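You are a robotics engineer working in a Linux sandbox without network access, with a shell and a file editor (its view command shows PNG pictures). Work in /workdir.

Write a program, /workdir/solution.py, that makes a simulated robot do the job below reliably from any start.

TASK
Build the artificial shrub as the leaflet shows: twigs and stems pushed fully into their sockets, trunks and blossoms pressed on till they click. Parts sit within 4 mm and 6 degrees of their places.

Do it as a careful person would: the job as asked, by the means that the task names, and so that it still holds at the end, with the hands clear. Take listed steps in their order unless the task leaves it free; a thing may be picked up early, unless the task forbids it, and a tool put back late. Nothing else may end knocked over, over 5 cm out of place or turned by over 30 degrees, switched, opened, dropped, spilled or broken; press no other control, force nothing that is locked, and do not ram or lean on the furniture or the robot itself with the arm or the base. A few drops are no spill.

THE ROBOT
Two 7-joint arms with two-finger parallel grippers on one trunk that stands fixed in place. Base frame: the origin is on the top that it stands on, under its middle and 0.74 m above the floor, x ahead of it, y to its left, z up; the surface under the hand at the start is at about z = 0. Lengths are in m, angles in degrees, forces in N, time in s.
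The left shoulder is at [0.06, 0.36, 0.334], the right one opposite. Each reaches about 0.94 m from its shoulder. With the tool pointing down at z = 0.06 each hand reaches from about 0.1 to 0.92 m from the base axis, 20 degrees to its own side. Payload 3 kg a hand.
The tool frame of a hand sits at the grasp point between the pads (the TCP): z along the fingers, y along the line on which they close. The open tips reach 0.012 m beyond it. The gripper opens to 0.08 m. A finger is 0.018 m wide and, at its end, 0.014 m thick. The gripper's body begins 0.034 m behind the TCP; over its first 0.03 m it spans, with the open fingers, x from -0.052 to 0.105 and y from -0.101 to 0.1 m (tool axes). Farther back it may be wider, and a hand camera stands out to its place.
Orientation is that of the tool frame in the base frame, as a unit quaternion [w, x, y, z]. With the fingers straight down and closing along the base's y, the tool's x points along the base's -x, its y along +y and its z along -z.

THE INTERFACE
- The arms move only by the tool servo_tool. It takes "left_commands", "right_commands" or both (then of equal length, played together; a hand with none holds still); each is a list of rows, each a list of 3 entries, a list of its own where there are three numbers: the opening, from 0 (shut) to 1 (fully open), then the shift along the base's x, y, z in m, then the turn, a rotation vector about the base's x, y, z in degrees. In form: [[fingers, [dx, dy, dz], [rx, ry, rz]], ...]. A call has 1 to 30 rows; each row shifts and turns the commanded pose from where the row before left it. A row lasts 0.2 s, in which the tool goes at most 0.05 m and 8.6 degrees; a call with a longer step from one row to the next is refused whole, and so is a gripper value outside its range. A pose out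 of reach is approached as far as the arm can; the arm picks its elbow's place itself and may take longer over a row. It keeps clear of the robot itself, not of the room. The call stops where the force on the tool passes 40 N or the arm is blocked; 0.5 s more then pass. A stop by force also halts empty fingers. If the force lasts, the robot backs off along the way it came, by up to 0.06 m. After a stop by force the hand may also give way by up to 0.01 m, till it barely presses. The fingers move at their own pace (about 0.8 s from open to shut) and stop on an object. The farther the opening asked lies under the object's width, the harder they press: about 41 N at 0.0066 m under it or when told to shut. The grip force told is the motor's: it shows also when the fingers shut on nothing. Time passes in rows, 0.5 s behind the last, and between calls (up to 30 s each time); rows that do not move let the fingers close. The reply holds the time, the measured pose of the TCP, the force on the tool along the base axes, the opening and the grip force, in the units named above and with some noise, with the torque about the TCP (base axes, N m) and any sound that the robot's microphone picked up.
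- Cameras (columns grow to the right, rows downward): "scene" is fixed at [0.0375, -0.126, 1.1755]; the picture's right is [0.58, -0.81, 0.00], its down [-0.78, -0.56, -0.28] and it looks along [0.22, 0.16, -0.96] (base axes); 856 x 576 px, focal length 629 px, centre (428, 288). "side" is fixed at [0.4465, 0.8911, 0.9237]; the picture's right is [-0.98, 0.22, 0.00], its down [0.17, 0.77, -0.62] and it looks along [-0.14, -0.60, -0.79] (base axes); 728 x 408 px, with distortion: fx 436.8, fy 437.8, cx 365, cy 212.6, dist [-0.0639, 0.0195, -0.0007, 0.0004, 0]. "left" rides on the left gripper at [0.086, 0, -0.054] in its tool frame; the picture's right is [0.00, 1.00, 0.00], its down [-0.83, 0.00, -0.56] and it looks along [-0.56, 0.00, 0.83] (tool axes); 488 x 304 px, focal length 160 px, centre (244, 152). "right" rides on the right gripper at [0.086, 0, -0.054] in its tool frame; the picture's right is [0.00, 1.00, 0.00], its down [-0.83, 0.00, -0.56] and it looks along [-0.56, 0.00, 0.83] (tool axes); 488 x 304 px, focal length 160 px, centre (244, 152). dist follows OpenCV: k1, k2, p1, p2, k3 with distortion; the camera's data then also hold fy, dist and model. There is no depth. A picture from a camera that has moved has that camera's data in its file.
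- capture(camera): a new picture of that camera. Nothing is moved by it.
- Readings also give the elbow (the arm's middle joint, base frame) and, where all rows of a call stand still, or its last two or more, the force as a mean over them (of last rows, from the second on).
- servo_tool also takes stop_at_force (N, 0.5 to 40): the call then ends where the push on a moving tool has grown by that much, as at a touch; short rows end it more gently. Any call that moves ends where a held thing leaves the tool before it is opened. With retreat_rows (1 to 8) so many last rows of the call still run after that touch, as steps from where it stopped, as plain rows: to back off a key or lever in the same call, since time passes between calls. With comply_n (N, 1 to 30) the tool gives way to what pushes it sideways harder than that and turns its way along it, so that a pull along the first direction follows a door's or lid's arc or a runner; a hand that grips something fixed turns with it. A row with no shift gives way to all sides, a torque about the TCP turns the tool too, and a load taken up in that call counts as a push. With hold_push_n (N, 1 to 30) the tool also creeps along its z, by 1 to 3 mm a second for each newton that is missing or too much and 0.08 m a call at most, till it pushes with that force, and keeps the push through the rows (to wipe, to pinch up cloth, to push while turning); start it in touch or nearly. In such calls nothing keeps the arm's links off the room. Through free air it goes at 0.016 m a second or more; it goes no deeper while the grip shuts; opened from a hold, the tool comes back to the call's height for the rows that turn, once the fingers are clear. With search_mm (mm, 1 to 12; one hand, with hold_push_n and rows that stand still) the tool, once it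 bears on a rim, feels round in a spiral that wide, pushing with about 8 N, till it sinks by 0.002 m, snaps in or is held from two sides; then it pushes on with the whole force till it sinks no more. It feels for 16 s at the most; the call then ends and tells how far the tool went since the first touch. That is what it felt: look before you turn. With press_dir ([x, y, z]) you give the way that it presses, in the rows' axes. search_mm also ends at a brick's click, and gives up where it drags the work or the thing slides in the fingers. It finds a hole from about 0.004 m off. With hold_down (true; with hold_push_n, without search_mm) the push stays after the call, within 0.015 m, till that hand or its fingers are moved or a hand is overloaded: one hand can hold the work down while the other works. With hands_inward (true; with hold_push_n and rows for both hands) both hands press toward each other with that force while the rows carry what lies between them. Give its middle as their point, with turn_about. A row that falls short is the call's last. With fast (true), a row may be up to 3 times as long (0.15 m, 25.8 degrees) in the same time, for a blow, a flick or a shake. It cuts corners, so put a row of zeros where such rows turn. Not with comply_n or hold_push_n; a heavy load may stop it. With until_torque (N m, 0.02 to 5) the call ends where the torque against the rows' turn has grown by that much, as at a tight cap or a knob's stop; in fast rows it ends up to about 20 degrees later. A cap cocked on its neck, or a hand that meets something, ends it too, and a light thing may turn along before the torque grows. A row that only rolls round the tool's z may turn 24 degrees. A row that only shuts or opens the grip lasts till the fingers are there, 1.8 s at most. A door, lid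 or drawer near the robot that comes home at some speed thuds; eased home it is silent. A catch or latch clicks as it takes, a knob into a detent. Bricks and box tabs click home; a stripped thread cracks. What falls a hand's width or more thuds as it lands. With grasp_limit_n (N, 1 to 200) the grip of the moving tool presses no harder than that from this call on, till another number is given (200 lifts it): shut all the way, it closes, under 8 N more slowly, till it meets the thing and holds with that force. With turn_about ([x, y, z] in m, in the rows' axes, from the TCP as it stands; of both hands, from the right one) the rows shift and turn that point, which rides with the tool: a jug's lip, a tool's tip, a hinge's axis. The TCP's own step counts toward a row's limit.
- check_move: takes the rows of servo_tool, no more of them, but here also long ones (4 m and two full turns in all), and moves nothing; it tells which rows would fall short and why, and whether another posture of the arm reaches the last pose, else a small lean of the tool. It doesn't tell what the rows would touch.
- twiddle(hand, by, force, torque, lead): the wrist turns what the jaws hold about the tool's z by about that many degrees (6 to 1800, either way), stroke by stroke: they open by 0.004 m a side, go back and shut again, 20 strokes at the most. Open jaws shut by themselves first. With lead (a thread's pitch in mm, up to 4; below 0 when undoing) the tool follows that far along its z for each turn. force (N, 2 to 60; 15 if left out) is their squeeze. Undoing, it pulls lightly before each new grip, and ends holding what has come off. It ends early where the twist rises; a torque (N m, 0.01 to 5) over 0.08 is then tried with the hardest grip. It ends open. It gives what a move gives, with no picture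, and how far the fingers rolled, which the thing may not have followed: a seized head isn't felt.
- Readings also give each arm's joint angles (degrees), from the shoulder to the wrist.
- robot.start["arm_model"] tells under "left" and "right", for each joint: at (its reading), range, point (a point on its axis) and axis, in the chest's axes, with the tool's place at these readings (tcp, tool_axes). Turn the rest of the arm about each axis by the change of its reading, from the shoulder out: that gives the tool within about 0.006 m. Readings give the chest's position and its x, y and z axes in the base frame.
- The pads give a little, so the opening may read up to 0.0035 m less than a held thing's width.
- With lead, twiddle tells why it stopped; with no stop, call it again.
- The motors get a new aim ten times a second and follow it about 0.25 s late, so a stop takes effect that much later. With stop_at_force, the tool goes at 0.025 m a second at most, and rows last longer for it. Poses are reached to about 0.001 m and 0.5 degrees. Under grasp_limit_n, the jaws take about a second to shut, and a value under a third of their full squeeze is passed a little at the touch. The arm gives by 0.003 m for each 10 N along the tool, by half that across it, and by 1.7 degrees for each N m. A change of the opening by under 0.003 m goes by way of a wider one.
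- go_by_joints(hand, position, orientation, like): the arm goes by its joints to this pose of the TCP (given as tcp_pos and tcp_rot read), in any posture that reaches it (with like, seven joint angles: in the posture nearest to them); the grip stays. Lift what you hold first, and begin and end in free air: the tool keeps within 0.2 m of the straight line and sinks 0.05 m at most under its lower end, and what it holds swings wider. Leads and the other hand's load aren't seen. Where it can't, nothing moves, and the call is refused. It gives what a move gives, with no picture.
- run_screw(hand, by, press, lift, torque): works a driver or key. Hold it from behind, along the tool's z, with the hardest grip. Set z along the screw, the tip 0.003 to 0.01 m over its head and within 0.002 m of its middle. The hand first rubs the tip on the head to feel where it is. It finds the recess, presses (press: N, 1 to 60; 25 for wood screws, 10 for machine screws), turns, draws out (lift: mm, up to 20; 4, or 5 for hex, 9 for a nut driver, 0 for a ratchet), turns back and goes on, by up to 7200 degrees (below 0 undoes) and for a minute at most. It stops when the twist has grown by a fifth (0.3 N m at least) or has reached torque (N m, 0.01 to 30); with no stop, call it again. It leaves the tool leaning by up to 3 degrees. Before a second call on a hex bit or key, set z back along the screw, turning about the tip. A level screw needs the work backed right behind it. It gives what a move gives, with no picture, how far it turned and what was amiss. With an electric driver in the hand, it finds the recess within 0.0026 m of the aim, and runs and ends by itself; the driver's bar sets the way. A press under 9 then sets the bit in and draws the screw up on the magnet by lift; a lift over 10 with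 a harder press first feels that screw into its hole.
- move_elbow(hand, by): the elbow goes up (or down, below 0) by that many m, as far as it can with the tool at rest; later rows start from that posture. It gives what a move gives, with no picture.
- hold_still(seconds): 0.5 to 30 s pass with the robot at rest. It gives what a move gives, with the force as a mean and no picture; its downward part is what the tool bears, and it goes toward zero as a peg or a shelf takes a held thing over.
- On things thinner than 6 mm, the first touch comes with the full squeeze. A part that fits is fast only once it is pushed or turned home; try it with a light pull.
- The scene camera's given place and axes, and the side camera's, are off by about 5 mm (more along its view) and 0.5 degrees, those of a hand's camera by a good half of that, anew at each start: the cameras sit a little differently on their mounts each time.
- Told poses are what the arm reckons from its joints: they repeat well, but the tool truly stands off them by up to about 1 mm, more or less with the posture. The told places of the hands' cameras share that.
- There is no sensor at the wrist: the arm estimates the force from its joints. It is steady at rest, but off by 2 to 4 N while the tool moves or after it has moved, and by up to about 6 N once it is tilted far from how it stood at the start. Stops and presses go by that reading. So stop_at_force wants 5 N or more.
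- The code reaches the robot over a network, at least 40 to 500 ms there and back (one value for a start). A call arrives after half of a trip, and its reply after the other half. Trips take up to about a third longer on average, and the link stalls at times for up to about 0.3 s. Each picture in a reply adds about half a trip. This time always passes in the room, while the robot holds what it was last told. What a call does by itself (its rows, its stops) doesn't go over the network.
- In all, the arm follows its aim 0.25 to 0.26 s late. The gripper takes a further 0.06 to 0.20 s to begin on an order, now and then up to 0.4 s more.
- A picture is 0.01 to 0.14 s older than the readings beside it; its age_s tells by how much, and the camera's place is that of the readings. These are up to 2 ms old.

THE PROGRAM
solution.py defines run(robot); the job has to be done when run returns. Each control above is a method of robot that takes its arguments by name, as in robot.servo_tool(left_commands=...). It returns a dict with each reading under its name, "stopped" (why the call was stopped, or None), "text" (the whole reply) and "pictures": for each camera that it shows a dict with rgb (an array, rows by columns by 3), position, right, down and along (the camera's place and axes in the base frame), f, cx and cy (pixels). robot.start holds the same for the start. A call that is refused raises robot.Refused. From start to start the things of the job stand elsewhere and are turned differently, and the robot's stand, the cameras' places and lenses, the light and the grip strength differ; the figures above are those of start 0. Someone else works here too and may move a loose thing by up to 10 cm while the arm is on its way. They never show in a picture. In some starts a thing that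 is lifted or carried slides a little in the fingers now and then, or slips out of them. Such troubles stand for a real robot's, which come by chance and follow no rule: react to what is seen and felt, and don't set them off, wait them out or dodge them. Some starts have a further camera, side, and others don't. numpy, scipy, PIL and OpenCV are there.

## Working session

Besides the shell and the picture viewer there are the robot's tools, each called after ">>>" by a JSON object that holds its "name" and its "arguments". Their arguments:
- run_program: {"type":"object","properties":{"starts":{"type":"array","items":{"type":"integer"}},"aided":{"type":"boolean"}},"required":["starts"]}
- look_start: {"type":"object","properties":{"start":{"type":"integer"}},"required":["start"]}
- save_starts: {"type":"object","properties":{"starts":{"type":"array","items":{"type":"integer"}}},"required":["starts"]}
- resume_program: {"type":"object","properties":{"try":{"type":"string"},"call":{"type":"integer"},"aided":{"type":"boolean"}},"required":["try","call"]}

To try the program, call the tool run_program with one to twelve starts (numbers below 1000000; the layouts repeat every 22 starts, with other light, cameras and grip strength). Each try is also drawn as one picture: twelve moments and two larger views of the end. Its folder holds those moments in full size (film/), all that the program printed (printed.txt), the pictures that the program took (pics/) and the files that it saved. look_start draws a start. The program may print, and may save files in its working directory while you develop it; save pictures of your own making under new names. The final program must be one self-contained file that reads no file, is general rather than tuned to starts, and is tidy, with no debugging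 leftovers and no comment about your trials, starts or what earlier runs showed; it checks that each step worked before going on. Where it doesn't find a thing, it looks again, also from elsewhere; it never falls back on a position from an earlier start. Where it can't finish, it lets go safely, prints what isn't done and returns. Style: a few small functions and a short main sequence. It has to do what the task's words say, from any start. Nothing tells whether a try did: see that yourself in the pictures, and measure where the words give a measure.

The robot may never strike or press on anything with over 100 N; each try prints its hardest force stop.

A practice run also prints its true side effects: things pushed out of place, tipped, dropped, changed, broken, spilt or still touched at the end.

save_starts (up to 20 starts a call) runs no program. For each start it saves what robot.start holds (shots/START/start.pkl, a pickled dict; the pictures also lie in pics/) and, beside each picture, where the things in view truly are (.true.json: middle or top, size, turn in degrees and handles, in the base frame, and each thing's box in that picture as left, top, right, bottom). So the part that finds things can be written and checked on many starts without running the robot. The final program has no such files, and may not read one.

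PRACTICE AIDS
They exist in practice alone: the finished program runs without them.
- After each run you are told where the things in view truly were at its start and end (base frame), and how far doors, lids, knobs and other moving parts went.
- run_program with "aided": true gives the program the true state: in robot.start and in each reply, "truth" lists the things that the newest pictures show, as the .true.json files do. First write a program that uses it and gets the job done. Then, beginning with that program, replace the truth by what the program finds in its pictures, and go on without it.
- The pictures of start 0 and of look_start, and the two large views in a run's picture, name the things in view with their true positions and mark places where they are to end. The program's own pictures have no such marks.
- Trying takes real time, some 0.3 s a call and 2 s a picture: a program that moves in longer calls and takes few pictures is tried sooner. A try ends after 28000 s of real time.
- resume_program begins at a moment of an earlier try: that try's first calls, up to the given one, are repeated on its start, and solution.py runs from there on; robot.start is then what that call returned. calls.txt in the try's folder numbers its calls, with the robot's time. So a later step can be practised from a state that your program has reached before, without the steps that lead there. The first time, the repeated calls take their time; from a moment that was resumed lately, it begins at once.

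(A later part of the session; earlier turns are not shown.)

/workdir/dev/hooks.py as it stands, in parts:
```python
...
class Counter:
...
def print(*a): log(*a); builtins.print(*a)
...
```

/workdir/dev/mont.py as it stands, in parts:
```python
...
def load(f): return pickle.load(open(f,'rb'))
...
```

```bash
cd /workdir; cat src/6_cell.py src/7_planning.py
```

```text
# ---------------------------------------------------------------- looking round

PARK = np.array([-80.0, -20, 0, 115, 0, 85, 0])
SURVEY = (0.55, 0.1), (0.36, 0.1), (0.17, 0.1), (0.36, 0.34), (0.55, 0.34), (0.55, 0.58), (0.36, 0.58), (0.17, 0.62)
ABOVE_ALL = 0.265
DIRECTIONS = np.array([(turn(Z, heading) @ turn(Y, -rise))[:3, 0] for rise in (48, 60, 72, 84) for heading in range(0, 360, 20)])
# How far a thing may be off, in mm and degrees: one that stands on the table, one that only slides on it, one in its seat.
STANDING = (4, 4, 0.01), (0.001, 0.001, 4)
SLIDING = (4, 4, 0.01), (0.001, 0.001, 0.2)
SEATED = (0.5, 0.5, 1), (3, 3, 5)


def aimed(eye, target, roll):
    """Pose of a camera at the eye that looks at the target."""
    along = unit(target - eye)
    right = unit(np.cross(along, Z + 0.001 * X))
    pose = shift(*eye)
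    pose[:3, :3] = np.c_[right, np.cross(along, right), along]
    return pose @ turn(Z, roll)


def turn_to_slot(planter, views):
    """Turn the planter till its slot runs the way that the edges on the boss do, and covers the dark patch there."""
    def light(pose):
        slot = carry(pose, fill(SLOT, 0.001))[None]
        return sum(sample(view.logs, view.project(slot)[0]).mean() for view in views)

    grid, vote = np.mgrid[-0.012:0.012:0.00025, -0.012:0.012:0.00025], 0
    top = carry(planter.at(), np.dstack([*grid, np.full(grid[0].shape, SLOT[0, 2])]))
    for view in views:
        patch = cv2.GaussianBlur(sample(np.exp(view.logs), view.project(top)[0]).mean(2), (0, 0), 2)
        slopes = np.dstack(np.gradient(patch))[np.hypot(*grid) < 0.009] @ (1, 1j)
        accord = np.average(np.exp(4j * np.angle(slopes)), weights=abs(slopes) ** 2 + 1e-9)
        vote += accord * abs(accord) ** 5
    planter.local = min((planter.local @ turn(Z, np.degrees(np.angle(vote)) / 4 + spin) for spin in (0, 90)), key=light)
    log('slot', np.degrees(np.arctan2(*planter.local[1::-1, 0])))  #dbg


class Cell:
    """The robot and all that it knows of the things on its table."""

    def __init__(self, robot):
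        self.robot, self.things, self.views, self.cleared = robot, [], [], False
        self.arms = [Arm(robot, 'left'), Arm(robot, 'right')]

    def other(self, arm):
        return self.arms[arm is self.arms[0]]

    def all(self, kind):
        return [thing for thing in self.things if thing.kind == kind]

    def loose(self, *kinds):
        return [thing for thing in self.things if thing.kind in kinds and not thing.parent]

    def missing(self, kinds):
        return [kind for kind in kinds for _ in range(STOCK[kind] - len(self.all(kind)))]

    def obstacles(self, arm, without=None, also=(), floor=0.0, other_stays=False):
        """What the arm has to keep clear of. The other arm counts as parked, unless it stays or holds something."""
        other = self.other(arm)
        clouds = [thing.cloud() for thing in [*self.things, *also] if thing not in (without, arm.load)]
        balls = other.all_balls(other.joints if other_stays or other.load else PARK, berth=0.036)
        return Obstacles(np.vstack(clouds + [-Z]), np.vstack([POLE + (0, 0, 0, 0.009), balls]), floor)

    def snap(self, arm):
        reply = self.robot.capture(camera=arm.name)
        view = View(reply['pictures'][arm.name], arm, self.arms)
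        keep(self, view, reply)  #dbg
        return view

    def park(self, arm):
        if not arm.load and np.abs(arm.joints - PARK).max() > 12:
            arm.travel(PARK, self.obstacles(arm, floor=0 if self.things else ABOVE_ALL, other_stays=True))

    def look_from(self, arm, eyes, target, obstacles, dip=14):
        """A view of the target from the first of the eyes that the hand's camera gets to, or None."""
        patience = 4
        for eye in eyes:
            poses = [aimed(eye, target, roll) @ turn(X, -dip) @ inverse(arm.camera.local) for roll in range(0, 360, 45)]
            plan = cheapest(arm.plan([pose], arm.own_balls(), obstacles, 0.012) for pose in poses) if patience else None
            if plan:
                try:
                    arm.travel(plan.posture, obstacles, effort=300)
                    return self.snap(arm)
                except NoWay:
                    log('  look: no way')  #dbg
                    patience -= 1
        return None

    def look_round(self, target, distance):
        """Views of a place from above and from different sides, by each hand."""
        views = []
        for arm in self.arms[::-1]:
            self.park(self.other(arm))
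            obstacles, directions = self.obstacles(arm), DIRECTIONS
            for _ in range(3):
                directions = sorted(directions, key=lambda d: angle(d, arm.camera.at()[:3, 3] - target))
                views.append(self.look_from(arm, [target + distance * d for d in directions], target, obstacles))
                directions = [d for d in directions if angle(d, arm.camera.at()[:3, 3] - target) > 45]
        return list(filter(None, views))

    def fly_over(self):
        """Views of the whole table from above, each time from somewhat different places."""
        self.views, stray = [], 0.05 if self.things else 0.02
        for arm in self.arms:
            if not self.things:
                arm.glide(shift(z=max(ABOVE_ALL + 0.095 - arm.pose[2, 3], 0)) @ arm.pose)
            elif arm.pose[2, 3] < ABOVE_ALL + 0.095:
                self.park(arm)
        for arm in self.arms:
            self.park(self.other(arm))
            side, views, obstacles = np.sign(arm.shoulder[1]), [], self.obstacles(arm, floor=ABOVE_ALL)
            for x, y in SURVEY[::int(side)] + RANDOM.uniform(-stray, stray, (len(SURVEY), 2)):
                target = np.array([0.6 * x + 0.13, side * (0.7 * y + 0.1), 0])
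                views.append(self.look_from(arm, [np.array([x, side * y, z]) for z in (0.41, 0.5)], target, obstacles, 0))
            if not any(views):
                raise Trouble(f'the {arm.name} hand gets no view of the table')
            self.views += filter(None, views)
            arm.grey = np.median(np.vstack([view.table_logs() for view in views if view]), axis=0)

    def find(self, *kinds, least_share=CLEAR):
        if self.missing(kinds):
            self.things += Volume(self.views, self.things).pick_out(self.missing(kinds), least_share)

    def find_planter(self):
        """Find the planter. If it was moved, what is built on it has moved along."""
        if not self.all('planter'):
            self.find('planter')
            if not self.all('planter'):
                raise Trouble('the planter is not to be seen')
            return self.calibrate(self.views, (7, 5, 4, 3, 2))
        planter = self.all('planter')[0]
        if settle(nearest(self.views, planter), planter, self.things, spread=SLIDING) < FAIR:
            moved = Volume(self.views, []).best_shift(planter.with_riders(self.things)) @ planter.local
            settle(nearest(self.views, planter), planter, self.things, [moved @ turn(Z, spin) for spin in (0, 15, -15, 30, -30)], STANDING)

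    def calibrate(self, views, reaches):
        """Find how the cameras sit on the hands, from how the things look in the views."""
        free = {thing: STANDING if thing.stands() else (3, 5) for thing in self.loose(*STOCK) if thing.kind != 'leaflet'}
        share = fit(views, list(free), self.things, {**free, **{arm.camera: (5, 0.4) for arm in self.arms}}, reaches)
        log('calibrated %.2f' % share, *[(arm.camera.local[:3, 3] * 1000).round(1) for arm in self.arms])  #dbg

    def check_seats(self):
        """Note which parts have come out of their seats, in part or altogether."""
        for thing in [thing for thing in self.things if thing.seat]:
            before = thing.local
            share = settle(nearest(self.views, thing), thing, self.things, spins_of(thing) * (thing.kind in LEAFY), SEATED)
            log('  seat', thing.kind, '%.2f' % share, (twist_of(inverse(thing.home) @ thing.local) * ([1000] * 3 + [57] * 3)).round(1))  #dbg
            if share > CLEAR and thing.kind in LEAFY and not thing.is_home() and thing.with_riders(self.things) == [thing]:
                thing.loosen()
            elif share < PLAIN and thing in self.things and (strays := Volume(self.views, self.things).pick_out([thing.kind], FAIR)):
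                self.things = [other for other in self.things if other not in thing.with_riders(self.things)] + strays
            elif share < CLEAR or thing.kind not in LEAFY:
                thing.local = before

    def survey(self):
        """Look over the table: check what is known, and find what is not."""
        self.fly_over()
        self.find_planter()
        for thing in self.loose(*STOCK.keys() - {'planter', 'leaflet'}):
            if settle(nearest(self.views, thing), thing, self.things, spread=STANDING if thing.stands() else (4, 6)) < CLEAR:
                self.things.remove(thing)
        self.check_seats()
        for least_share in (CLEAR, FAIR, FAIR):
            self.find('twig', 'ring', 'stem', 'blossom', least_share=least_share)
            self.find('twig block', 'stem block', 'trunk block', 'lower', 'upper', 'leaflet', least_share=least_share)
        if open_seats(self.things, 'lower'):
            planter = self.all('planter')[0]
            close = self.look_round(carry(planter.at(), SLOT.mean(0)), 0.17)
            self.calibrate(self.views + close, (3, 2, 2))
            turn_to_slot(planter, close)


# ---------------------------------------------------------------- planning

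Grasp = namedtuple('Grasp', 'pose width cost')
Pick = namedtuple('Pick', 'cost thing arm grasp posture seat', defaults=[None])
ALL_ROUND, ACROSS, ALONG = range(0, 360, 15), (0, 180), (90, 270)
# Where each part may be held: the height, how far the TCP stays short of the axis, the headings, and the width there.
# By its top a part can be put in. One that can only be reached at its foot is passed to the other hand.
HANDLES = {
    'top': {'ring': [(0.018, 0, ALL_ROUND, 0.055)],
            'lower': [(0.095, 0, ALONG, 0.0206), (0.103, 0.003, ACROSS, 0.0176)],
            'twig': [(0.133, 0, ALONG, 0.0235), (0.137, 0, ALONG, 0.027)],
            'upper': [(0.07, 0, ALL_ROUND, 0.015), (0.074, 0.005, ALL_ROUND, 0.015)],
            'stem': [(0.081, 0, ALL_ROUND, 0.01), (0.081, 0.005, ALL_ROUND, 0.01)],
            'blossom': [(0.019, 0, ALL_ROUND, 0.044)]},
    'foot': {'ring': [],
             'lower': [(0.025, 0.004, ALL_ROUND, 0.023), (0.01, 0.004, ACROSS, 0.008), (0.01, 0.004, ALONG, 0.013)],
             'twig': [(0.032, 0.004, ALL_ROUND, 0.012)],
             'upper': [(0.026, 0.005, ALL_ROUND, 0.018)],
             'stem': [(0.032, 0.005, ALL_ROUND, 0.012)],
             'blossom': [(0.001, 0.004, ALL_ROUND, 0.023)]}}
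# The handles with the tilts of the hand against the part's axis, in the order in which they are tried.
BY_TOP = [('top', tilts) for tilts in ((0, 15), (30,), (45,), (60,))]
ANYHOW = BY_TOP + [('foot', (90, 105, 120)), ('foot', (135, 150, 165, 180)), ('top', (75, 90)), ('foot', (45, 60, 75))]
EXTRA_OPENING, APPROACH, RUN_UP, MARGIN = 0.02, 0.055, 0.03, 0.003


def backed(pose, distance):
    return pose @ shift(z=-distance)


def bulk(kind, pose):
    """How wide the part is where the fingers pass on their way to this grasp."""
    x, y, z = carry(inverse(pose), CLOUDS[kind]).T
    return 2 * abs(y[(abs(x) < 0.0105) & (z < 0.0125)]).max()


@functools.cache
def grasp_families(kind, end, tilts):
    """The grasps at this end of a part with the hand tilted so, in families that are alike at the seat."""
    families = {}
    for rank, (height, short, headings, width) in enumerate(HANDLES[end][kind]):
        def pose_at(heading, tilt):
            return backed(shift(z=height) @ turn(Z, heading) @ DOWN @ turn(Y, tilt), short)

        balls, handle = hand_balls(width), bulk(kind, pose_at(headings[0], 0)) if end == 'top' else width
        for heading, tilt in itertools.product(headings, {*tilts, *np.negative(tilts)} - {-180}):
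            pose = pose_at(heading, tilt)
            body = placed(pose, balls[balls[:, 2] < -0.03])
            if bulk(kind, pose) < handle + 0.004 and gap_between(body, part_balls(kind)) > -0.002:
                key = rank, tilt, heading % 180 * (kind in KEYED and end == 'top')
                families.setdefault(key, []).append(Grasp(pose, width, abs(tilt) / 50 * (end == 'top') + rank))
    return list(families.values())


def way_up(thing):
    """The shift that frees a part from where it stands."""
    pose = thing.at()
    in_hole = thing.sunk or pose[2, 3] > 0.004 and pose[2, 2] > 0.9
    return shift(*(0.028 * pose[:3, 2] if in_hole else 0.012 * Z))


def best_pick(arm, thing, family, obstacles):
    """The best way to take a part with a grasp of this family, or None."""
    tools = thing.at() @ np.array([grasp.pose for grasp in family])
    balls, picks = hand_balls(family[0].width + EXTRA_OPENING), []
    room = obstacles.gap(placed(tools, balls))
    for i in np.argsort(-room + RANDOM.uniform(0, 0.004, len(tools))):
        tool, grasp = tools[i], family[i]
        if len(picks) == 4 or room[i] < MARGIN or any(a is arm and np.abs(g.pose - grasp.pose).max() < 0.2 for a, g in thing.tried):
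            continue
        away = backed(way_up(thing) @ tool, APPROACH)
        plan = arm.plan([backed(tool, APPROACH), tool, way_up(thing) @ tool, away], balls, obstacles, MARGIN)
        if plan and obstacles.gap(placed(away @ inverse(grasp.pose), part_balls(thing.kind))) > 0:
            picks.append(Pick(plan.cost + grasp.cost, thing, arm, grasp, plan.posture))
    return cheapest(picks)


def easiest_pick(cell, thing, tiers, arms=None, also=()):
    """A way to take a part with a grasp of the first tier that has one, or None."""
    obstacles = {arm: cell.obstacles(arm, thing, also) for arm in arms or cell.arms}
    picks = (cheapest(best_pick(arm, thing, family, obstacles[arm]) for arm in obstacles
                      for family in grasp_families(thing.kind, *tier)) for tier in tiers)
    return next(filter(None, picks), None)


def place_plan(arm, kind, seat, grasp, obstacles, margin=MARGIN):
    """The best way to put a part that is held so into its seat, tagged with the part's spin, or None."""
    depth, balls, plans = JOINTS[kind].depth, hand_balls(grasp.width + EXTRA_OPENING), []
    for spin in ACROSS if kind in KEYED else ALL_ROUND:
        poses = [seat.at() @ turn(Z, spin) @ shift(z=z) @ grasp.pose for z in (depth + RUN_UP, depth, 0)]
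        plans.append(arm.plan(poses + [backed(poses[-1], APPROACH)], balls, obstacles, margin - 0.003 * (kind == 'ring'), spin))
    return cheapest(plans)


def choose(cell, things, tiers=BY_TOP):
    """The pick and seat for the next step, with the hand as little tilted as can be.

    Where there is a choice of parts, the hardest seat comes first.
    """
    kind = things[0].kind
    seats, found = open_seats(cell.things, kind), []
    obstacles = {(arm, thing): cell.obstacles(arm, thing) for arm in cell.arms for thing in things}
    for tier in tiers:
        options = {seat: [] for seat in seats}
        for arm, family in itertools.product(cell.arms, grasp_families(kind, *tier) if seats else ()):
            pick = cheapest(best_pick(arm, thing, family, obstacles[arm, thing]) for thing in things)
            for seat in seats if pick else ():
                if plan := place_plan(arm, kind, seat, pick.grasp, obstacles[arm, pick.thing]):
                    options[seat].append(pick._replace(cost=pick.cost + plan.cost, seat=seat))
        found += [cheapest(options[seat]) for seat in seats if options[seat]]
        seats = [seat for seat in seats if not options[seat]]
    return max(found, key=lambda pick: pick.cost, default=None)


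def hemmed_in(cell):
    """The loose parts that would be hard to get at beside the finished shrub."""
    middle = cell.all('planter')[0].at()[:3, 3]
    ghosts = [Thing(ghost.kind, ghost.at() @ turn(Z, spin) @ np.diag((1.2, 1.2, 1.1, 1)))
              for ghost in yet_to_come(cell.things) for spin in (0, 45, 90)]
    near = [thing for thing in cell.loose(*PARTS) if np.linalg.norm(thing.at()[:3, 3] - middle) < 0.3]
    return [thing for thing in near if not easiest_pick(cell, thing, BY_TOP[:2], also=ghosts)
            and (easiest_pick(cell, thing, BY_TOP[:2]) or not easiest_pick(cell, thing, BY_TOP[2:], also=ghosts))]


def free_spots(cell, arm):
    """Places on the table with room round them, the best first."""
    middle = cell.all('planter')[0].at()[:3, 3]
    spots = np.mgrid[0.12:0.6:0.04, -0.48:0.5:0.04].reshape(2, -1).T + (0, middle[1])
    points = np.vstack([thing.cloud() for thing in cell.things + yet_to_come(cell.things) if thing is not arm.load])
    room = cKDTree(points[:, :2]).query(spots)[0]
    for foot in [a.shoulder for a in cell.arms] + [POLE[0]]:
        room = np.minimum(room, np.linalg.norm(spots - foot[:2], axis=1) - 0.13)
    merit = np.minimum(room, 0.11) - 0.1 * np.linalg.norm(spots - middle[:2], axis=1)
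    return [spots[i] for i in np.argsort(-merit)[:30] if room[i] > 0.05]


def aside_plans(cell, arm):
    """Ways to set the load down on the table, tagged with the tool's pose: upright, else with the hand pointing down."""
    obstacles, spots, balls = cell.obstacles(arm), free_spots(cell, arm), hand_balls(arm.width + EXTRA_OPENING)
    lowest = min(carry(DOWN @ arm.held(), CORNERS[arm.load.kind])[:, 2].min(), -0.016)
    for tool, spot in itertools.product((inverse(arm.held()), shift(z=-lowest) @ DOWN), spots):
        tools = [shift(*spot) @ turn(Z, spin) @ tool for spin in ALL_ROUND[::2]]
        if plan := cheapest(arm.plan([shift(z=RUN_UP) @ t, t, backed(t, APPROACH)], balls, obstacles, MARGIN, t) for t in tools):
            yield plan


def offer_plans(cell, arm):
    """Ways to hold the load out toward the other arm, high over the table, the best first."""
    obstacles, side = cell.obstacles(arm), np.sign(arm.shoulder[1])
    poses = [shift(0.42, 0, 0.42) @ turn(X, side * lean) @ turn(Z, spin) for lean in (50, 90) for spin in ALL_ROUND[::3]]
    plans = [arm.plan([pose @ inverse(arm.held())], arm.own_balls(), obstacles, 0.03) for pose in poses]
    return sorted(filter(None, plans), key=lambda plan: plan.cost)
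```

```bash
cd /workdir; cat src/8_job.py; cat dev/hooks.py dev/aid.py dev/sim.py
```

```text
# ---------------------------------------------------------------- handling

SQUEEZE = {'ring': 15, 'blossom': 20}
CLICK_FORCE = {'lower': 22, 'upper': 22, 'blossom': 8}
TOUCH_FORCE = 4.5
# Offsets at which a joint is tried: in mm toward the hand's camera and across, and a turn in degrees.
PROBES = ((0, 0, 0), (1.2, 0, 0), (-1.2, 0, 0), (0, 1.1, 0), (0, -1.1, 0), (0.6, 0, 2.5), (-0.6, 0, -2.5), (2.4, 0, 0),
          (-2.4, 0, 0), (1.4, 1.6, 0), (-1.4, -1.6, 0), (1.4, -1.6, 0), (-1.4, 1.6, 0))
# How far, in mm and degrees, each thing may be off its place on the shrub, and a part off its place in the fingers.
LEEWAY = {'planter': ((1, 1, 0.01), (0.01, 0.01, 0.2)), 'lower': (0.15, 0.15), 'upper': (0.15, 0.15), 'stem': (0.3, 3)}
IN_HAND = (0.2, 0.2, 0.2), (0.5, 1, 1)
# How a part may have slid in the fingers, in the tool frame.
SLIDES = ([turn(Y, degrees) for degrees in (12, -12, 25, -25, 40, -40)] + [turn(Z, degrees) for degrees in (20, -20)]
          + [shift(x, 0, z) for x, z in ((0, 0.007), (0, 0.014), (0, -0.007), (0.007, 0), (-0.007, 0))])


def look_at_loose(cell, views, thing):
    if settle(views, thing, cell.things, spread=((2, 2, 0.3), (0.5, 0.5, 3)) if thing.stands() else (1.5, 2)) < PLAIN:
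        raise Trouble(f'the {thing.kind} is not where it was')
    check(cell, thing, 'loose')  #dbg


def look_at_load(cell, arm):
    """A view of the load, which may have slid in the fingers or out of them."""
    view, thing = cell.snap(arm), arm.load
    before, thing.local, arm.grip.local = thing.local, arm.held(), np.eye(4)
    guesses = [slide @ thing.local for slide in SLIDES]
    if arm.width < 0.003 or settle([view], thing, cell.things, guesses, (2, 3), enough=0.38) < PLAIN:
        thing.local = before
        raise Trouble(f'the {thing.kind} is not in the fingers as it was')
    slid = twist_of(thing.local @ inverse(before))
    log('  in hand', (slid * ([1000] * 3 + [57] * 3)).round(1))  #dbg
    check(cell, thing, 'held')  #dbg
    if np.linalg.norm(slid[:3]) < 0.002 and np.linalg.norm(slid[3:]) < 0.06:
        thing.local = before
    return view


def look_at_seated(cell, arm, thing):
    share = settle([cell.snap(arm)], thing, cell.things, spins_of(thing) * (thing.kind in LEAFY), SEATED)
    log('  seated %.2f' % share, (twist_of(inverse(thing.home) @ thing.local) * ([1000] * 3 + [57] * 3)).round(1))  #dbg
    check(cell, thing, 'seated')  #dbg
    if share < PLAIN or not thing.is_home():
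        thing.local = thing.home
        raise Trouble(f'the {thing.kind} is not seen in its seat')


def pick_up(cell, pick):
    """Take a part from where it stands, or from the other hand."""
    _, thing, arm, grasp, posture, _ = pick
    other = cell.other(arm)
    log('PICK', thing.kind, thing.at()[:3, 3].round(3), arm.name, 'tilt %.0f' % np.degrees(np.arctan2(-grasp.pose[2, 0], -grasp.pose[2, 2])), 'h %.0f' % (1000 * grasp.pose[2, 3]), 'cost %.1f' % pick.cost, pick.seat and pick.seat.at()[:3, 2].round(1))  #dbg
    cell.park(other)
    arm.set_fingers(grasp.width + EXTRA_OPENING)
    thing.tried.append((arm, grasp))
    arm.travel(posture, cell.obstacles(arm))
    views = [cell.snap(arm)]
    look_at_loose(cell, views, thing)
    arm.glide(backed(thing.at() @ grasp.pose, 0.04))
    arm.glide(thing.at() @ grasp.pose, 0.012)
    look_at_loose(cell, views + [cell.snap(arm)], thing)
    arm.set_fingers(0, grasp_limit_n=SQUEEZE.get(thing.kind, 40))
    log('  width', arm.width, 'F', arm.force)  #dbg
    if abs(arm.width - grasp.width) > 0.005:
        raise Trouble(f'the fingers did not close on the {thing.kind} as they should')
    lifted, held = way_up(thing) @ arm.at(), inverse(arm.at()) @ thing.at()
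    thing.local = shift(y=-(held @ grasp.pose)[1, 3]) @ held
    thing.parent, thing.sunk, arm.load, arm.grip.local = arm.grip, 0, thing, np.eye(4)
    if other.load:
        let_go(other)
        cell.park(other)
    else:
        arm.glide(lifted, 0.008)
        arm.glide(backed(lifted, APPROACH), 0.02)
    look_at_load(cell, arm)


def let_go(arm):
    """Open the fingers and draw the hand back."""
    if arm.load and arm.load.parent is arm.grip:
        arm.load.loosen()
    arm.load = None
    arm.set_fingers(arm.width + EXTRA_OPENING)
    arm.glide(backed(arm.at(), APPROACH), 0.015)


def measure(cell, views, arm, seat):
    """Find where the load and its seat are."""
    hosts = [frame for frame, _ in seat.parent.chain()]
    free = {arm.grip: IN_HAND, **{host: LEEWAY[host.kind] for host in hosts}}
    share = fit(views, [arm.load] + hosts, cell.things, free, (4, 3, 2, 2))
    offset = inverse(seat.at()) @ arm.load.at()  #dbg
    log('  measured %.2f' % share, (offset[:3, 3] * 1000).round(1), 'tilt %.1f' % angle(offset[:3, 2], Z), 'grip', (twist_of(arm.grip.local) * ([1000] * 3 + [57] * 3)).round(1))  #dbg
    check(cell, arm.load, 'measured', views, seat.parent)  #dbg
    if share < PLAIN:
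        raise Trouble(f'the {arm.load.kind} and its seat are not seen well')


def height_over(seat, thing):
    return (inverse(seat.at()) @ thing.at())[2, 3]


def press_home(arm, seat):
    """Push the load along its seat's axis, step by step. Tells whether it went all the way, and clicked if it should."""
    kind, inward, force_before = arm.load.kind, -seat.at()[:3, 2], arm.force
    depth, told = JOINTS[kind].depth, height_over(seat, arm.load) - arm.lag() @ inward
    for goal in [depth - 0.001, depth - 0.003, depth - 0.005, *np.arange(0.003, -0.012, -0.0015)]:
        clicked = 'snap' in arm.servo(inward * (told - goal), rows=int((told - goal) / 0.0025) + 1)['text']
        force = max((force_before - arm.force) @ inward, STIFFNESS * arm.lag() @ inward)
        told, height = goal, height_over(seat, arm.load)
        log('    push to %.1f F %.1f lag %.1f' % (height * 1000, (force_before - arm.force) @ inward, 1000 * arm.lag() @ inward))  #dbg
        if clicked or force > (CLICK_FORCE.get(kind, TOUCH_FORCE) if height < 0.004 else TOUCH_FORCE) or height < -0.004:
            break
    log('  ended at %.1f' % (height * 1000), 'F %.1f' % force, clicked)  #dbg
    return clicked if kind in CLICK_FORCE else abs(height) < 0.004 and force > TOUCH_FORCE


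def put_in(cell, arm, seat):
    """Bring the load to its seat, line it up by sight, and push it home; feel round for the hole if it is missed."""
    thing, depth, obstacles = arm.load, JOINTS[arm.load.kind].depth, cell.obstacles(arm)
    plan = place_plan(arm, thing.kind, seat, Grasp(inverse(arm.held()), arm.width, 0), obstacles, MARGIN - 0.003)
    if not plan:
        raise Trouble(f'the {thing.kind} cannot be brought to its seat as it is held')

    def line_up(gap, probe=(0, 0, 0)):
        pose = seat.at() @ turn(Z, plan.tag + probe[2]) @ shift(z=depth + gap)
        toward_camera = np.degrees(np.arctan2(*carry(inverse(pose), arm.camera.at()[:3, 3])[1::-1]))
        arm.glide(pose @ shift(*carry(turn(Z, toward_camera), (*probe[:2], 0)) / 1000) @ inverse(arm.held()), 0.012)

    arm.travel(plan.posture, obstacles)
    views = [look_at_load(cell, arm)]
    if settle(views, cell.all('planter')[0], cell.things, spread=SLIDING, enough=0) < PLAIN:
        raise Trouble('the planter is not where it was')
    for gap in (0.012, 0.004):
        measure(cell, views, arm, seat)
        line_up(gap)
        views.append(cell.snap(arm))
    for probe in PROBES:
        measure(cell, views, arm, seat)
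        line_up(0.003, probe)
        if press_home(arm, seat):
            thing.mount(seat, plan.tag)
            let_go(arm)
            return look_at_seated(cell, arm, thing)
        arm.glide(shift(*seat.at()[:3, 2] * (depth + 0.005 - height_over(seat, thing))) @ arm.at(), 0.004)
        views = [look_at_load(cell, arm)]
    line_up(RUN_UP)
    raise Trouble(f'the {thing.kind} does not go home')


def set_aside(cell, arm, suits=lambda thing: True):
    """Set the load down on a free spot of the table, one that suits if there is any."""
    thing, plans = arm.load, list(itertools.islice(aside_plans(cell, arm), 12))
    if not plans:
        raise Trouble(f'there is no place to set the {thing.kind} down')
    plan = next((plan for plan in plans if suits(Thing(thing.kind, plan.tag @ arm.held()))), plans[0])
    log('ASIDE', thing.kind, (plan.tag @ arm.held())[:3, 2:].T.round(3).tolist(), len(plans))  #dbg
    arm.travel(plan.posture, cell.obstacles(arm))
    arm.glide(shift(z=RUN_UP - 0.005) @ plan.tag)
    arm.servo((plan.tag[2, 3] - 0.001 - arm.pose[2, 3]) * Z, rows=12, stop_at_force=8)
    thing.tried, thing.moves = [], thing.moves + 1
    let_go(arm)
    look_at_loose(cell, [cell.snap(arm)], thing)


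def hand_over(cell, giver):
    """Pass the load to the other hand, which takes it by its top. Returns that hand's arm."""
    thing, taker = giver.load, cell.other(giver)
    for plan in offer_plans(cell, giver)[:5]:
        giver.travel(plan.posture, cell.obstacles(giver))
        look_at_load(cell, giver)
        if pick := easiest_pick(cell, thing, BY_TOP[:2], [taker]):
            pick_up(cell, pick)
            return taker
    raise Trouble(f'the {thing.kind} cannot be passed to the other hand')


def move_aside(cell, thing, suits=lambda thing: True):
    """Stand a loose part on a free spot. Tells whether it could be got at."""
    pick = easiest_pick(cell, thing, ANYHOW)
    if pick:
        pick_up(cell, pick)
        by_foot = pick.grasp.pose[2, 3] < HANDLES['top'][thing.kind][0][0] - 0.01
        set_aside(cell, hand_over(cell, pick.arm) if by_foot else pick.arm, suits)
    return bool(pick)


# ---------------------------------------------------------------- the job

SETBACKS = 16


def make_way(cell, wanted):
    """Give a part that cannot be taken straight to its seat a better place, or else a neighbour that is in the way."""
    def distance(thing):
        return min(np.linalg.norm((thing.at() - other.at())[:3, 3]) for other in wanted)

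    def suits(moved):
        return moved.kind != wanted[0].kind or choose(cell, [moved], BY_TOP[:2])

    for thing in sorted(cell.loose(*PARTS), key=lambda thing: distance(thing) + 0.1 * thing.moves):
        if distance(thing) < 0.2 and thing.moves < 4 and move_aside(cell, thing, suits):
            return
    for thing in wanted:
        thing.tried = []
    raise Trouble(f'no {wanted[0].kind} can be got at')


def add_part(cell, kind):
    """Put the next part of this kind on the shrub, or do what has to come before that."""
    if kind == 'twig' and not cell.cleared:
        for thing in hemmed_in(cell):
            move_aside(cell, thing)
        cell.cleared = True
    parts = cell.loose(kind)
    if not parts:
        raise Trouble(f'no loose {kind} is to be seen')
    pick = choose(cell, parts)
    if not pick:
        return make_way(cell, parts)
    pick_up(cell, pick)
    put_in(cell, pick.arm, pick.seat)


def empty_hands(cell):
    """Set down what the hands still hold, and open fingers that have closed on something else."""
    for arm in sorted(cell.arms, key=lambda arm: bool(arm.load)):
        if arm.load and arm.width > 0.003:
            cell.park(cell.other(arm))
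            set_aside(cell, arm)
        elif arm.load:
            cell.things.remove(arm.load)
            arm.load = None
            arm.set_fingers(EXTRA_OPENING)
        elif not arm.opening:
            let_go(arm)


def still_to_do(cell):
    """The kinds of the parts that the shrub lacks, in the leaflet's order."""
    return [ghost.kind for ghost in yet_to_come(cell.things)] if cell.things else list(PARTS)


def build(cell):
    """Go through the leaflet's steps. Look over everything before that, after it, and after each setback."""
    for setbacks in range(SETBACKS):
        try:
            empty_hands(cell)
            cell.survey()
            if not still_to_do(cell):
                return
            if cell.missing(PARTS) and setbacks < 2:
                raise Trouble(f'no {cell.missing(PARTS)[0]} is to be seen')
            for _ in range(30):
                if still_to_do(cell):
                    checkpoint(cell)  #dbg
                    add_part(cell, still_to_do(cell)[0])
        except Trouble as trouble:
            print(f'Setback: {trouble}.')


def stand_clear(cell):
    try:
        empty_hands(cell)
        for arm in sorted(cell.arms, key=lambda arm: arm.pose[2, 3]):
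            cell.park(arm)
    except Trouble as trouble:
        print(f'The hands stay where they are: {trouble}.')
        for arm in cell.arms:
            arm.set_fingers(arm.width + EXTRA_OPENING, stop_at_force=40)


def run(robot):
    cell = restore(robot)  #dbg
    build(cell)
    stand_clear(cell)
    print(f'Not put on: {", ".join(still_to_do(cell))}.' if still_to_do(cell) else 'The shrub is built.')
# ---- development hooks
import os, io, base64, zlib
KIND2={**KIND,**{k:k for k in('twig block','stem block','trunk block','leaflet')}}
STATE={'n':0,'truth':[],'calls':0,'ck':0}
class Counter:
    def __init__(s,robot): s.r=robot; s.start=robot.start; s.Refused=robot.Refused
    def __getattr__(s,name):
        f=getattr(s.r,name)
        def g(**k):
            STATE['calls']+=1; rep=f(**k); STATE['clock']=rep.get('clock',0)
            t=extra_text(rep)
            if name!='capture' and name!='check_move' and ('heard' in t or rep.get('stopped') or 'reach' in t): log('      reply',name,t[:200])
            return rep
        return g
def keep(cell,view,reply):
    view.truth=reply.get('truth',[]); STATE['truth']=view.truth; STATE['last']=view; STATE['n']+=1; view.n=STATE['n']
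def true_of(thing,truth):
    c=thing.at()[:3,3]+thing.at()[:3,2]*HEIGHT.get(thing.kind,0)/2
    t=min((t for t in truth if KIND2.get(t['name'])==thing.kind),key=lambda t:np.linalg.norm(t['centre']-c),default=None)
    return '' if not t else '%s err %s tilt %.0f/%d'%(thing.kind,((c-t['centre'])*1000).round(1),angle(thing.at()[:3,2],Z),t['tilt'])
def overlay2(v,wanted,things,centre,half=50,k=4):
    c=v.project(centre)[0]; o=np.round(np.clip(c,0,v.size)-half); M=np.array([[k,0,-k*(o[0]-.5)-.5],[0,k,-k*(o[1]-.5)-.5]])
    im=cv2.warpAffine((255*(v.image[...,::-1]/255)**.55).astype(np.uint8),M,(2*half*k,)*2,flags=cv2.INTER_CUBIC)
    for th,col,ol in v.outlines(wanted,things):
        for p in v.project(carry(th.at(v),ol[:,:3]))[0]: cv2.circle(im,tuple(((p-o)*k).astype(int)),1,(255,255,0) if th is wanted[0] else (0,255,255),-1)
    return im
def check(cell,thing,tag,views=None,host=None):
    views=(views or [STATE['last']])[-2:]; truth=[t for v in views for t in v.truth]
    if truth: log('      ',tag,true_of(thing,truth),'|',true_of(host,truth) if host else '')
    ims=[overlay2(v,[thing]+([host] if host else []),cell.things,thing.at(v)[:3,3]+thing.at(v)[:3,2]*(.012 if host else HEIGHT[thing.kind]/2),*((50,4) if host else(100,2))) for v in views]
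    cv2.imwrite('v%03d_%s.jpg'%(STATE['n'],thing.kind),np.hstack(ims))
def state_of(cell):
    grips=[a.grip for a in cell.arms]
    ix=lambda p:None if p is None else ('arm',grips.index(p)) if p in grips else cell.things.index(p)
    return dict(things=[(t.kind,t.local,ix(t.parent),t.sunk,t.seat and [i for i,s in enumerate(JOINTS[t.kind][1]) if s is t.seat.local][0],t.home,t.moves) for t in cell.things],cleared=cell.cleared,
        arms=[(a.camera.local,a.grey,a.opening) for a in cell.arms],model=cell.robot.start['arm_model'],chest=cell.robot.start['chest position'],calls=STATE['calls'],n=STATE['n'],ck=STATE['ck'],joints=[a.joints for a in cell.arms])
def checkpoint(cell):
    STATE['ck']+=1; pickle.dump(state_of(cell),open('ck%02d.pkl'%STATE['ck'],'wb')); log('CHECKPOINT',STATE['ck'],'call',STATE['calls'])
    if STATE['ck']==1: log('things',len(cell.things),'missing',cell.missing(STOCK))
RESUME=None
def restore(robot):
    robot=Counter(robot)
    if not RESUME: return Cell(robot)
    return rebuild(robot,pickle.loads(zlib.decompress(base64.b64decode(RESUME))))
def rebuild(robot,S):
    pic=dict(position=[0,0,0],right=X,down=Y,along=Z)
    robot.start={**robot.start,'arm_model':S['model'],'chest position':S['chest'],'pictures':dict(left=pic,right=pic)}; cell=Cell(robot); STATE.update(calls=S['calls'],n=S['n'],ck=S['ck']-1)
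    for a,(c,g,o) in zip(cell.arms,S['arms']): a.camera.local,a.grey,a.opening=c,g,o
    cell.things=[Thing(k,l) for k,l,*_ in S['things']]
    cell.cleared=S['cleared']; cell.survey=lambda:delattr(cell,'survey')
    for t,(k,l,p,sunk,seat,home,moves) in zip(cell.things,S['things']):
        t.parent=None if p is None else cell.arms[p[1]].grip if isinstance(p,tuple) else cell.things[p]; t.sunk,t.home,t.moves=sunk,home,moves
        if isinstance(p,tuple): cell.arms[p[1]].load=t
        if seat is not None: t.seat=Frame(JOINTS[k][1][seat],t.parent)
    return cell
import builtins
def log(*a):
    with open('log.txt','a') as f: builtins.print('%4.0f #%d'%(STATE.get('clock',0),STATE['calls']),*a,file=f)
def print(*a): log(*a); builtins.print(*a)
def dump_views(cell,views,name):
    V=[dict(png=cv2.imencode('.png',v.image.astype(np.uint8))[1],arm=v.arm.name,f=v.focal,c=v.centre,balls=v.balls,tools={a.name:p for a,(p,s) in v.tools.items()},truth=v.truth) for v in views]
    pickle.dump((state_of(cell),V),open(name,'wb'))
_fly=Cell.fly_over
def _fly2(s):
    _fly(s); STATE['sv']=STATE.get('sv',0)+1; dump_views(s,s.views,'sv%02d.pkl'%STATE['sv']); log('SURVEY',STATE['sv'],len(s.views),'views')
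Cell.fly_over=_fly2
# ---- development aids
import time, pickle
np.set_printoptions(precision=4,suppress=True,linewidth=200)
KIND={'green moss ring':'ring','leafy twig':'twig','flower stem':'stem','long lower trunk':'lower','short upper trunk':'upper','pink camellia blossom':'blossom','weighted white planter':'planter'}
HEIGHT={'ring':.016,'twig':.152,'stem':.089,'lower':.106,'upper':.08,'blossom':.029,'planter':.08}
def true_things(truth):
    out=[]
    for t in truth:
        if t['name'] in KIND:
            k=KIND[t['name']]; th=Thing(k,shift(*t['centre'])@turn(Z,t['yaw'])@shift(z=-HEIGHT[k]/2)); th.t=t; out.append(th)
    return out
def true_extra(truth):
    pts=[]
    for t in truth:
        T=shift(t['centre'][0],t['centre'][1],0)@turn(Z,t['yaw'])
        if t['name']=='leaflet':
            g=np.mgrid[-.21:.211:.01,0:1.01:.03].reshape(2,-1).T
            pts.append(carry(T,np.c_[g[:,0],-.0965+.15*g[:,1],.265*g[:,1]]))
        if 'block' in t['name']:
            s=t['size']; g=np.mgrid[-s[0]/2:s[0]/2+.001:.005,-s[1]/2:s[1]/2+.001:.005].reshape(2,-1).T
            pts.append(carry(T,np.c_[g,np.full(len(g),s[2])]))
    return pts
def extra_text(rep):
    return ' | '.join(l for l in rep['text'].split('\n') if not l.startswith(('left_','right_','chest','clock','right joints','left joints')))[:300]
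Thing.pose=property(lambda s:s.at())
T0=time.time()
def log(*a): print('%4.0f'%(time.time()-T0),*a,flush=True)
# kinematic stand-in: python3 dev/sim.py [-v] [-r seed] layouts...
exec(open('/workdir/dev/off.py').read())
import sys,traceback
L=load('/workdir/dev/layouts.pkl'); LOG=[]; VERB='-v' in sys.argv
def log(*a):
    LOG.append(a)
    if VERB and not str(a[0]).startswith(('    push','  measured','  in hand','  seated','  shrub','  ended','  width')): print('%4.0f'%(time.time()-T0),*a,flush=True)
def check(*a,**k): pass
checkpoint=check
def settle(*a,**k): return 1
fit=settle
class Sim:
    Refused=KeyError
    def __init__(s,n): s.start=Fake(n).start; s.hops=0; s.worst=1; s.path=0
    def reply(s,arm,q,text=''):
        T=arm.body(q)[0][0]; n=arm.name; w=arm.opening*.08 if arm.opening else arm.grasp_width
        return {n+'_tcp_pos':T[:3,3],n+'_tcp_rot':np.roll(Rotation.from_matrix(T[:3,:3]).as_quat(),1),n+'_joint angles':q,n+'_grip_width':w,n+'_contact_force':0*Z,'stopped':None,'text':text}
    def go_by_joints(s,hand,position,orientation,like):
        arm=s.cell.arms[hand=='right']; s.hops+=1; s.path+=joint_distance(arm.joints,np.array(like)); return s.reply(arm,np.array(like))
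    def servo_tool(s,**k):
        arm=s.cell.arms['right_commands' in k]; q=arm.joints.copy()
        for _ in range(25):
            T=arm.body(np.vstack([q,q+np.eye(7)*.1]))[0]; f=lambda a,b:np.r_[(b-a)[:3,3],np.radians(rotation_between(a,b))*.3]
            e=f(T[0],arm.aim)
            if np.abs(e).max()<1e-5: break
            J=np.array([f(T[0],t) for t in T[1:]]).T/.1; d=J.T@np.linalg.solve(J@J.T+1e-8*np.eye(6),e); q=np.clip(q+d*min(1,8/np.abs(d).max()),arm.low-[0,0,0,0,0,35,0],arm.high)
        return s.reply(arm,q)
def press_home(arm,seat):
    arm.servo(-seat.at()[:3,2]*(inverse(seat.at())@arm.load.at())[2,3]); return True
_pick=pick_up
def pick_up(cell,pick): pick.arm.grasp_width=pick.grasp.width; _pick(cell,pick)
Cell.snap=lambda s,a:None
Cell.survey=lambda s:None
LYING=[]
def rests(kind):
    from scipy.spatial import ConvexHull
    h=ConvexHull(CORNERS[kind]); c=CLOUDS[kind].mean(0); out=[]
    for tri,eq in zip(h.points[h.simplices],h.equations):
        p=c-eq[:3]*(c@eq[:3]+eq[3]); w=np.linalg.lstsq(np.vstack([tri.T,np.ones(3)]),np.r_[p,1],rcond=None)[0]
        if w.min()>-.02 and eq[2]>-.95:
            T=np.eye(4); T[:3,:3]=Rotation.align_vectors([-Z],[eq[:3]])[0].as_matrix(); m=carry(T,CORNERS[kind]); out.append(shift(*-carry(T,c)[:2],-m[:,2].min())@T)
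    if kind=='blossom': out+=[shift(z=.028)@DOWN]*len(out)
    return out
def topple(cell,g):
    for kind in LYING:
        t=cell.loose(kind)[g.integers(len(cell.loose(kind)))]; tree=cKDTree(np.vstack([o.cloud() for o in cell.things if o is not t])[:,:2]); R=rests(kind); c=t.local[:2,3]
        for i in range(500):
            p=c+g.normal(0,.03+i/2000,2); t.local=shift(*p)@turn(Z,g.uniform(0,360))@R[g.integers(len(R))]
            if tree.query(t.cloud()[:,:2])[0].min()>.01 and .08<p[0]<.6 and min(np.linalg.norm(p-c) for c in((.04,.36),(.04,-.36),(-.03,0)))>.16: break
def world(n,seed=None):
    r=Sim(n); cell=r.cell=Cell(r); cell.things=[Thing(k,p.copy()) for k,p in L[n]]
    for a in cell.arms: a.joints=PARK.copy(); a.aim=a.pose=a.body(PARK)[0][0]
    cell.things=[t for i,t in enumerate(cell.things) if sum(o.kind==t.kind for o in cell.things[:i])<STOCK[t.kind]]
    p=cell.all('planter')[0]; p.local=shift(*p.local[:2,3])@turn(Z,-90)
    if seed:
        g=np.random.default_rng(seed*100+n)
        for t in cell.loose(*PARTS):
            if abs(t.local[2,3])>.004 or t.local[2,2]<.99: continue
            tree=cKDTree(np.vstack([o.cloud() for o in cell.things if o is not t])[:,:2]); old=t.local
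            for _ in range(50):
                t.local=shift(*g.uniform(-.07,.07,2))@old@turn(Z,g.uniform(0,360)); p=t.local[:2,3]
                if tree.query(t.cloud()[:,:2])[0].min()>.025 and .04<p[0]<.6 and min(np.linalg.norm(p-c) for c in((.04,.36),(.04,-.36),(-.03,0)))>.13: break
            else: t.local=old
    topple(cell,np.random.default_rng((seed or 0)*100+n))
    return cell
def job(n,seed=None):
    global SETBACKS
    SETBACKS=5; cell=world(n,seed); t0=time.time(); LOG.clear(); build(cell)
    try:
        for a in cell.arms: cell.park(a)
    except Trouble as t: print('PARK',t)
    out=[('%s%s%s%s'%(a[1][:2],a[3][0].upper(),a[4][5:],'f'*(int(a[5][2:])<HANDLES['top'][a[1]][0][0]*1000-10)) if a[0]=='PICK' else '>aside' if a[0]=='ASIDE' else '(r%d)'%a[1]) for a in LOG if a[0] in('PICK','ASIDE','  route')]
    print(n,'FAIL' if still_to_do(cell) else 'ok','%.0fs hops %d path %.0f'%(time.time()-t0,cell.robot.hops,cell.robot.path),*out,flush=True)
if __name__=='__main__':
    args=[a for a in sys.argv[1:] if a!='-v']; seed=None
    if args[0]=='-r': seed=int(args[1]); args=args[2:]
    if args[0]=='-l': LYING[:]=args[1].split(','); args=args[2:]
    for n in args: job(int(n),seed)
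```

```bash
cd /workdir; export OMP_NUM_THREADS=1 OPENBLAS_NUM_THREADS=1; cat dev/off.py; python3 - <<'P'
import pickle,collections
L=pickle.load(open('dev/layouts.pkl','rb'))
for n in range(22):
    c=collections.Counter(k for k,p in L[n]); print(n,{k:v for k,v in c.items() if 'block' in k or k=='leaflet'},[p[:2,3].round(2).tolist() for k,p in L[n] if k in('leaflet','planter')])
P
grep -h "seated [0-9]" runs/032*/printed.txt runs/030*/printed.txt | awk '{print $3}' | sort | head -20 | tr '\n' ' '; ls runs | tail -12
```

```text
import glob,json,pickle,time
for f in sorted(glob.glob('/workdir/src/*.py')): exec(compile(open(f).read(),f,'exec'))
exec(open('/workdir/dev/aid.py').read())
exec(open('/workdir/dev/mont.py').read())
class Fake:
    def __init__(s,n): s.start=pickle.load(open(f'/workdir/shots/{n}/start.pkl','rb'))
def all_truth(n):
    seen={}
    for f in glob.glob(f'/workdir/shots/{n}/pics/*.true.json'):
        for x in json.load(open(f))['things']: seen[(x['name'],tuple(x['centre']))]=x
    return list(seen.values())
0 {'stem block': 1, 'leaflet': 1, 'twig block': 1, 'trunk block': 1} [[0.32, 0.15], [0.62, -0.19]]
1 {'leaflet': 1, 'stem block': 1, 'twig block': 1} [[0.61, -0.26], [0.32, 0.1]]
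2 {'twig block': 1, 'trunk block': 1, 'stem block': 1, 'leaflet': 1} [[0.32, -0.15], [0.6, -0.44]]
3 {'twig block': 1, 'trunk block': 1, 'leaflet': 1, 'stem block': 1} [[0.32, -0.05], [0.6, -0.41]]
4 {'leaflet': 1, 'stem block': 1} [[0.62, -0.39], [0.32, -0.05]]
5 {'leaflet': 1, 'stem block': 1} [[0.62, -0.28], [0.32, 0.05]]
6 {'leaflet': 1, 'twig block': 1, 'trunk block': 1, 'stem block': 1} [[0.32, -0.15], [0.6, -0.44]]
7 {'leaflet': 1, 'stem block': 1, 'twig block': 1, 'trunk block': 1} [[0.32, 0.15], [0.62, -0.2]]
8 {'leaflet': 1, 'stem block': 1, 'trunk block': 1, 'twig block': 1} [[0.32, 0.15], [0.6, -0.2]]
9 {'leaflet': 1, 'stem block': 1} [[0.32, -0.05], [0.61, -0.36]]
10 {'leaflet': 1, 'twig block': 1, 'stem block': 1} [[0.61, -0.3], [0.32, 0.05]]
11 {'stem block': 1, 'twig block': 1, 'trunk block': 1, 'leaflet': 1} [[0.32, 0.15], [0.58, -0.25]]
12 {'leaflet': 1, 'stem block': 1} [[0.32, -0.05], [0.59, -0.38]]
13 {'twig block': 1, 'trunk block': 1, 'stem block': 1, 'leaflet': 1} [[0.32, 0.05], [0.61, -0.3]]
14 {'leaflet': 1, 'twig block': 1, 'stem block': 1} [[0.6, -0.33], [0.32, 0.05]]
15 {'leaflet': 1, 'stem block': 1} [[0.32, -0.15], [0.61, -0.5]]
16 {'leaflet': 1, 'stem block': 1, 'twig block': 1} [[0.56, -0.43], [0.32, -0.05]]
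17 {'stem block': 1, 'leaflet': 1, 'trunk block': 1, 'twig block': 1} [[0.32, 0.15], [0.58, -0.19]]
18 {'leaflet': 1, 'stem block': 1, 'twig block': 1} [[0.62, -0.26], [0.32, 0.05]]
19 {'leaflet': 1, 'twig block': 1} [[0.32, 0.05], [0.61, -0.33]]
20 {'leaflet': 1, 'twig block': 1, 'trunk block': 1, 'stem block': 1} [[0.32, -0.15], [0.58, -0.36]]
21 {'leaflet': 1, 'twig block': 1} [[0.32, 0.05], [0.55, -0.31]]
0.21 0.22 0.23 0.34 0.35 0.40 0.41 0.42 0.42 0.42 0.43 0.45 0.46 0.49 0.49 0.50 0.51 0.51 0.53 0.53 030_start3
031_start4
032_start0
032_start20
032_start6
032_start7
033_start26
033_start34
033_start38
033_start42
034_start34
035_start34
```

```bash
cd /workdir; grep -h -A1 "seated 0\.[0-3]" runs/032*/printed.txt runs/030*/printed.txt | cut -c1-150; grep -h "Setback" runs/032*/printed.txt | cut -c1-150; grep -h "  seat " runs/032*/printed.txt | awk '{print $3,$4}' | sort | awk '{a[$1]=a[$1]" "$2} END{for(k in a)print k,a[k]}'
```

```text
 134   seated 0.34 [-0.2 -0.3 -0.4  3.3  2.5  1. ]
 134        seated ring err [0.  0.8 0.4] tilt 4/0 | 
--
 135   seated 0.21 [ 0.2  0.2  0.4 -0.2  0.1 -0.3]
 135        seated ring err [0.4 0.1 1.2] tilt 0/0 | 
--
 163   seated 0.35 [-0.3  0.2  0.3 -0.7 -0.4 -0.6]
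 163        seated ring err [ 0.6 -0.3  1.1] tilt 1/0 | 
--
 293   seated 0.23 [-0.1 -0.2 -0.4  3.5  0.6  1.5]
 293        seated twig err [5.9 1.9 5.4] tilt 60/65 | 
--
 438   seated 0.22 [-0.  -0.1  0.   0.6 -1.   3.8]
 438        seated twig err [ 0.6 -1.7  2.2] tilt 52/55 | 
Setback: no lower can be got at.
Setback: the fingers did not close on the lower as they should.
Setback: no lower can be got at.
Setback: no lower can be got at.
Setback: no lower can be got at.
Setback: no lower can be got at.
Setback: no lower can be got at.
Setback: no lower can be got at.
Setback: no lower can be got at.
Setback: no lower can be got at.
Setback: no loose lower is to be seen.
Setback: no lower can be got at.
Setback: no lower can be got at.
Setback: no lower can be got at.
Setback: no lower can be got at.
Setback: no lower can be got at.
Setback: no lower is to be seen.
Setback: no lower is to be seen.
Setback: the ring is not seen in its seat.
twig  0.00 0.00 0.00 0.00 0.50 0.54 0.54 0.55 0.60 0.61 0.67 0.69
lower  0.00 0.49 0.59
ring  0.00 0.30 0.35 0.35 0.53 0.54 0.55 0.57 0.57 0.58 0.59 0.59 0.59 0.59 0.60 0.60 0.61 0.61 0.62
upper  0.00 0.51 0.62
blossom  0.00 0.00 0.00 0.45 0.46 0.47 0.54 0.59 0.59
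stem  0.00 0.00 0.00 0.51 0.54 0.57 0.58 0.60 0.60
```

```bash
cd /workdir; for f in runs/032*/printed.txt; do echo $f; grep -B22 "seat ring 0.00" $f | cut -c1-150 | tail -24; done
```

```text
runs/032_start0/printed.txt
runs/032_start20/printed.txt
runs/032_start6/printed.txt
 684     settle twig [0.08 0.07 0.07]
 685     settle twig [0.01 0.01 0.01]
 685     settle twig [0.04 0.05 0.05]
 686     settle twig [0.1  0.08 0.11 0.1  0.11 0.09 0.1 ]
 688     settle twig [0. 0. 0. 0. 0. 0. 0. 0. 0.]
 688   seat twig 0.00 [ 0.  0. -0. -0.  0.  0.]
 691     settle twig [0.12 0.11 0.07 0.12 0.12 0.11 0.1 ]
 692     settle twig [0.02 0.01 0.04]
 693     settle twig [0.05 0.07 0.06]
 693     settle twig [0.05 0.05 0.04]
 694     settle twig [0.09 0.08 0.07]
 695     settle twig [0.06 0.09 0.08]
 695     settle blossom [0.]
 695   seat blossom 0.00 [-0.  -0.  -0.   0.2 -0.  -0. ]
 698     settle stem [0. 0. 0. 0. 0. 0. 0. 0. 0.]
 698   seat stem 0.00 [ 0.  0.  0. -0. -0.  0.]
 702     settle stem [0.01 0.01]
 703     settle stem [0.03 0.04]
 703     settle stem [0.05 0.05]
 703     settle blossom [0.]
 703   seat blossom 0.00 [ 0.  0. -0.  0. -0.  0.]
 707     settle ring [0.]
 707   seat ring 0.00 [0. 0. 0. 0. 0. 0.]
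runs/032_start7/printed.txt
```

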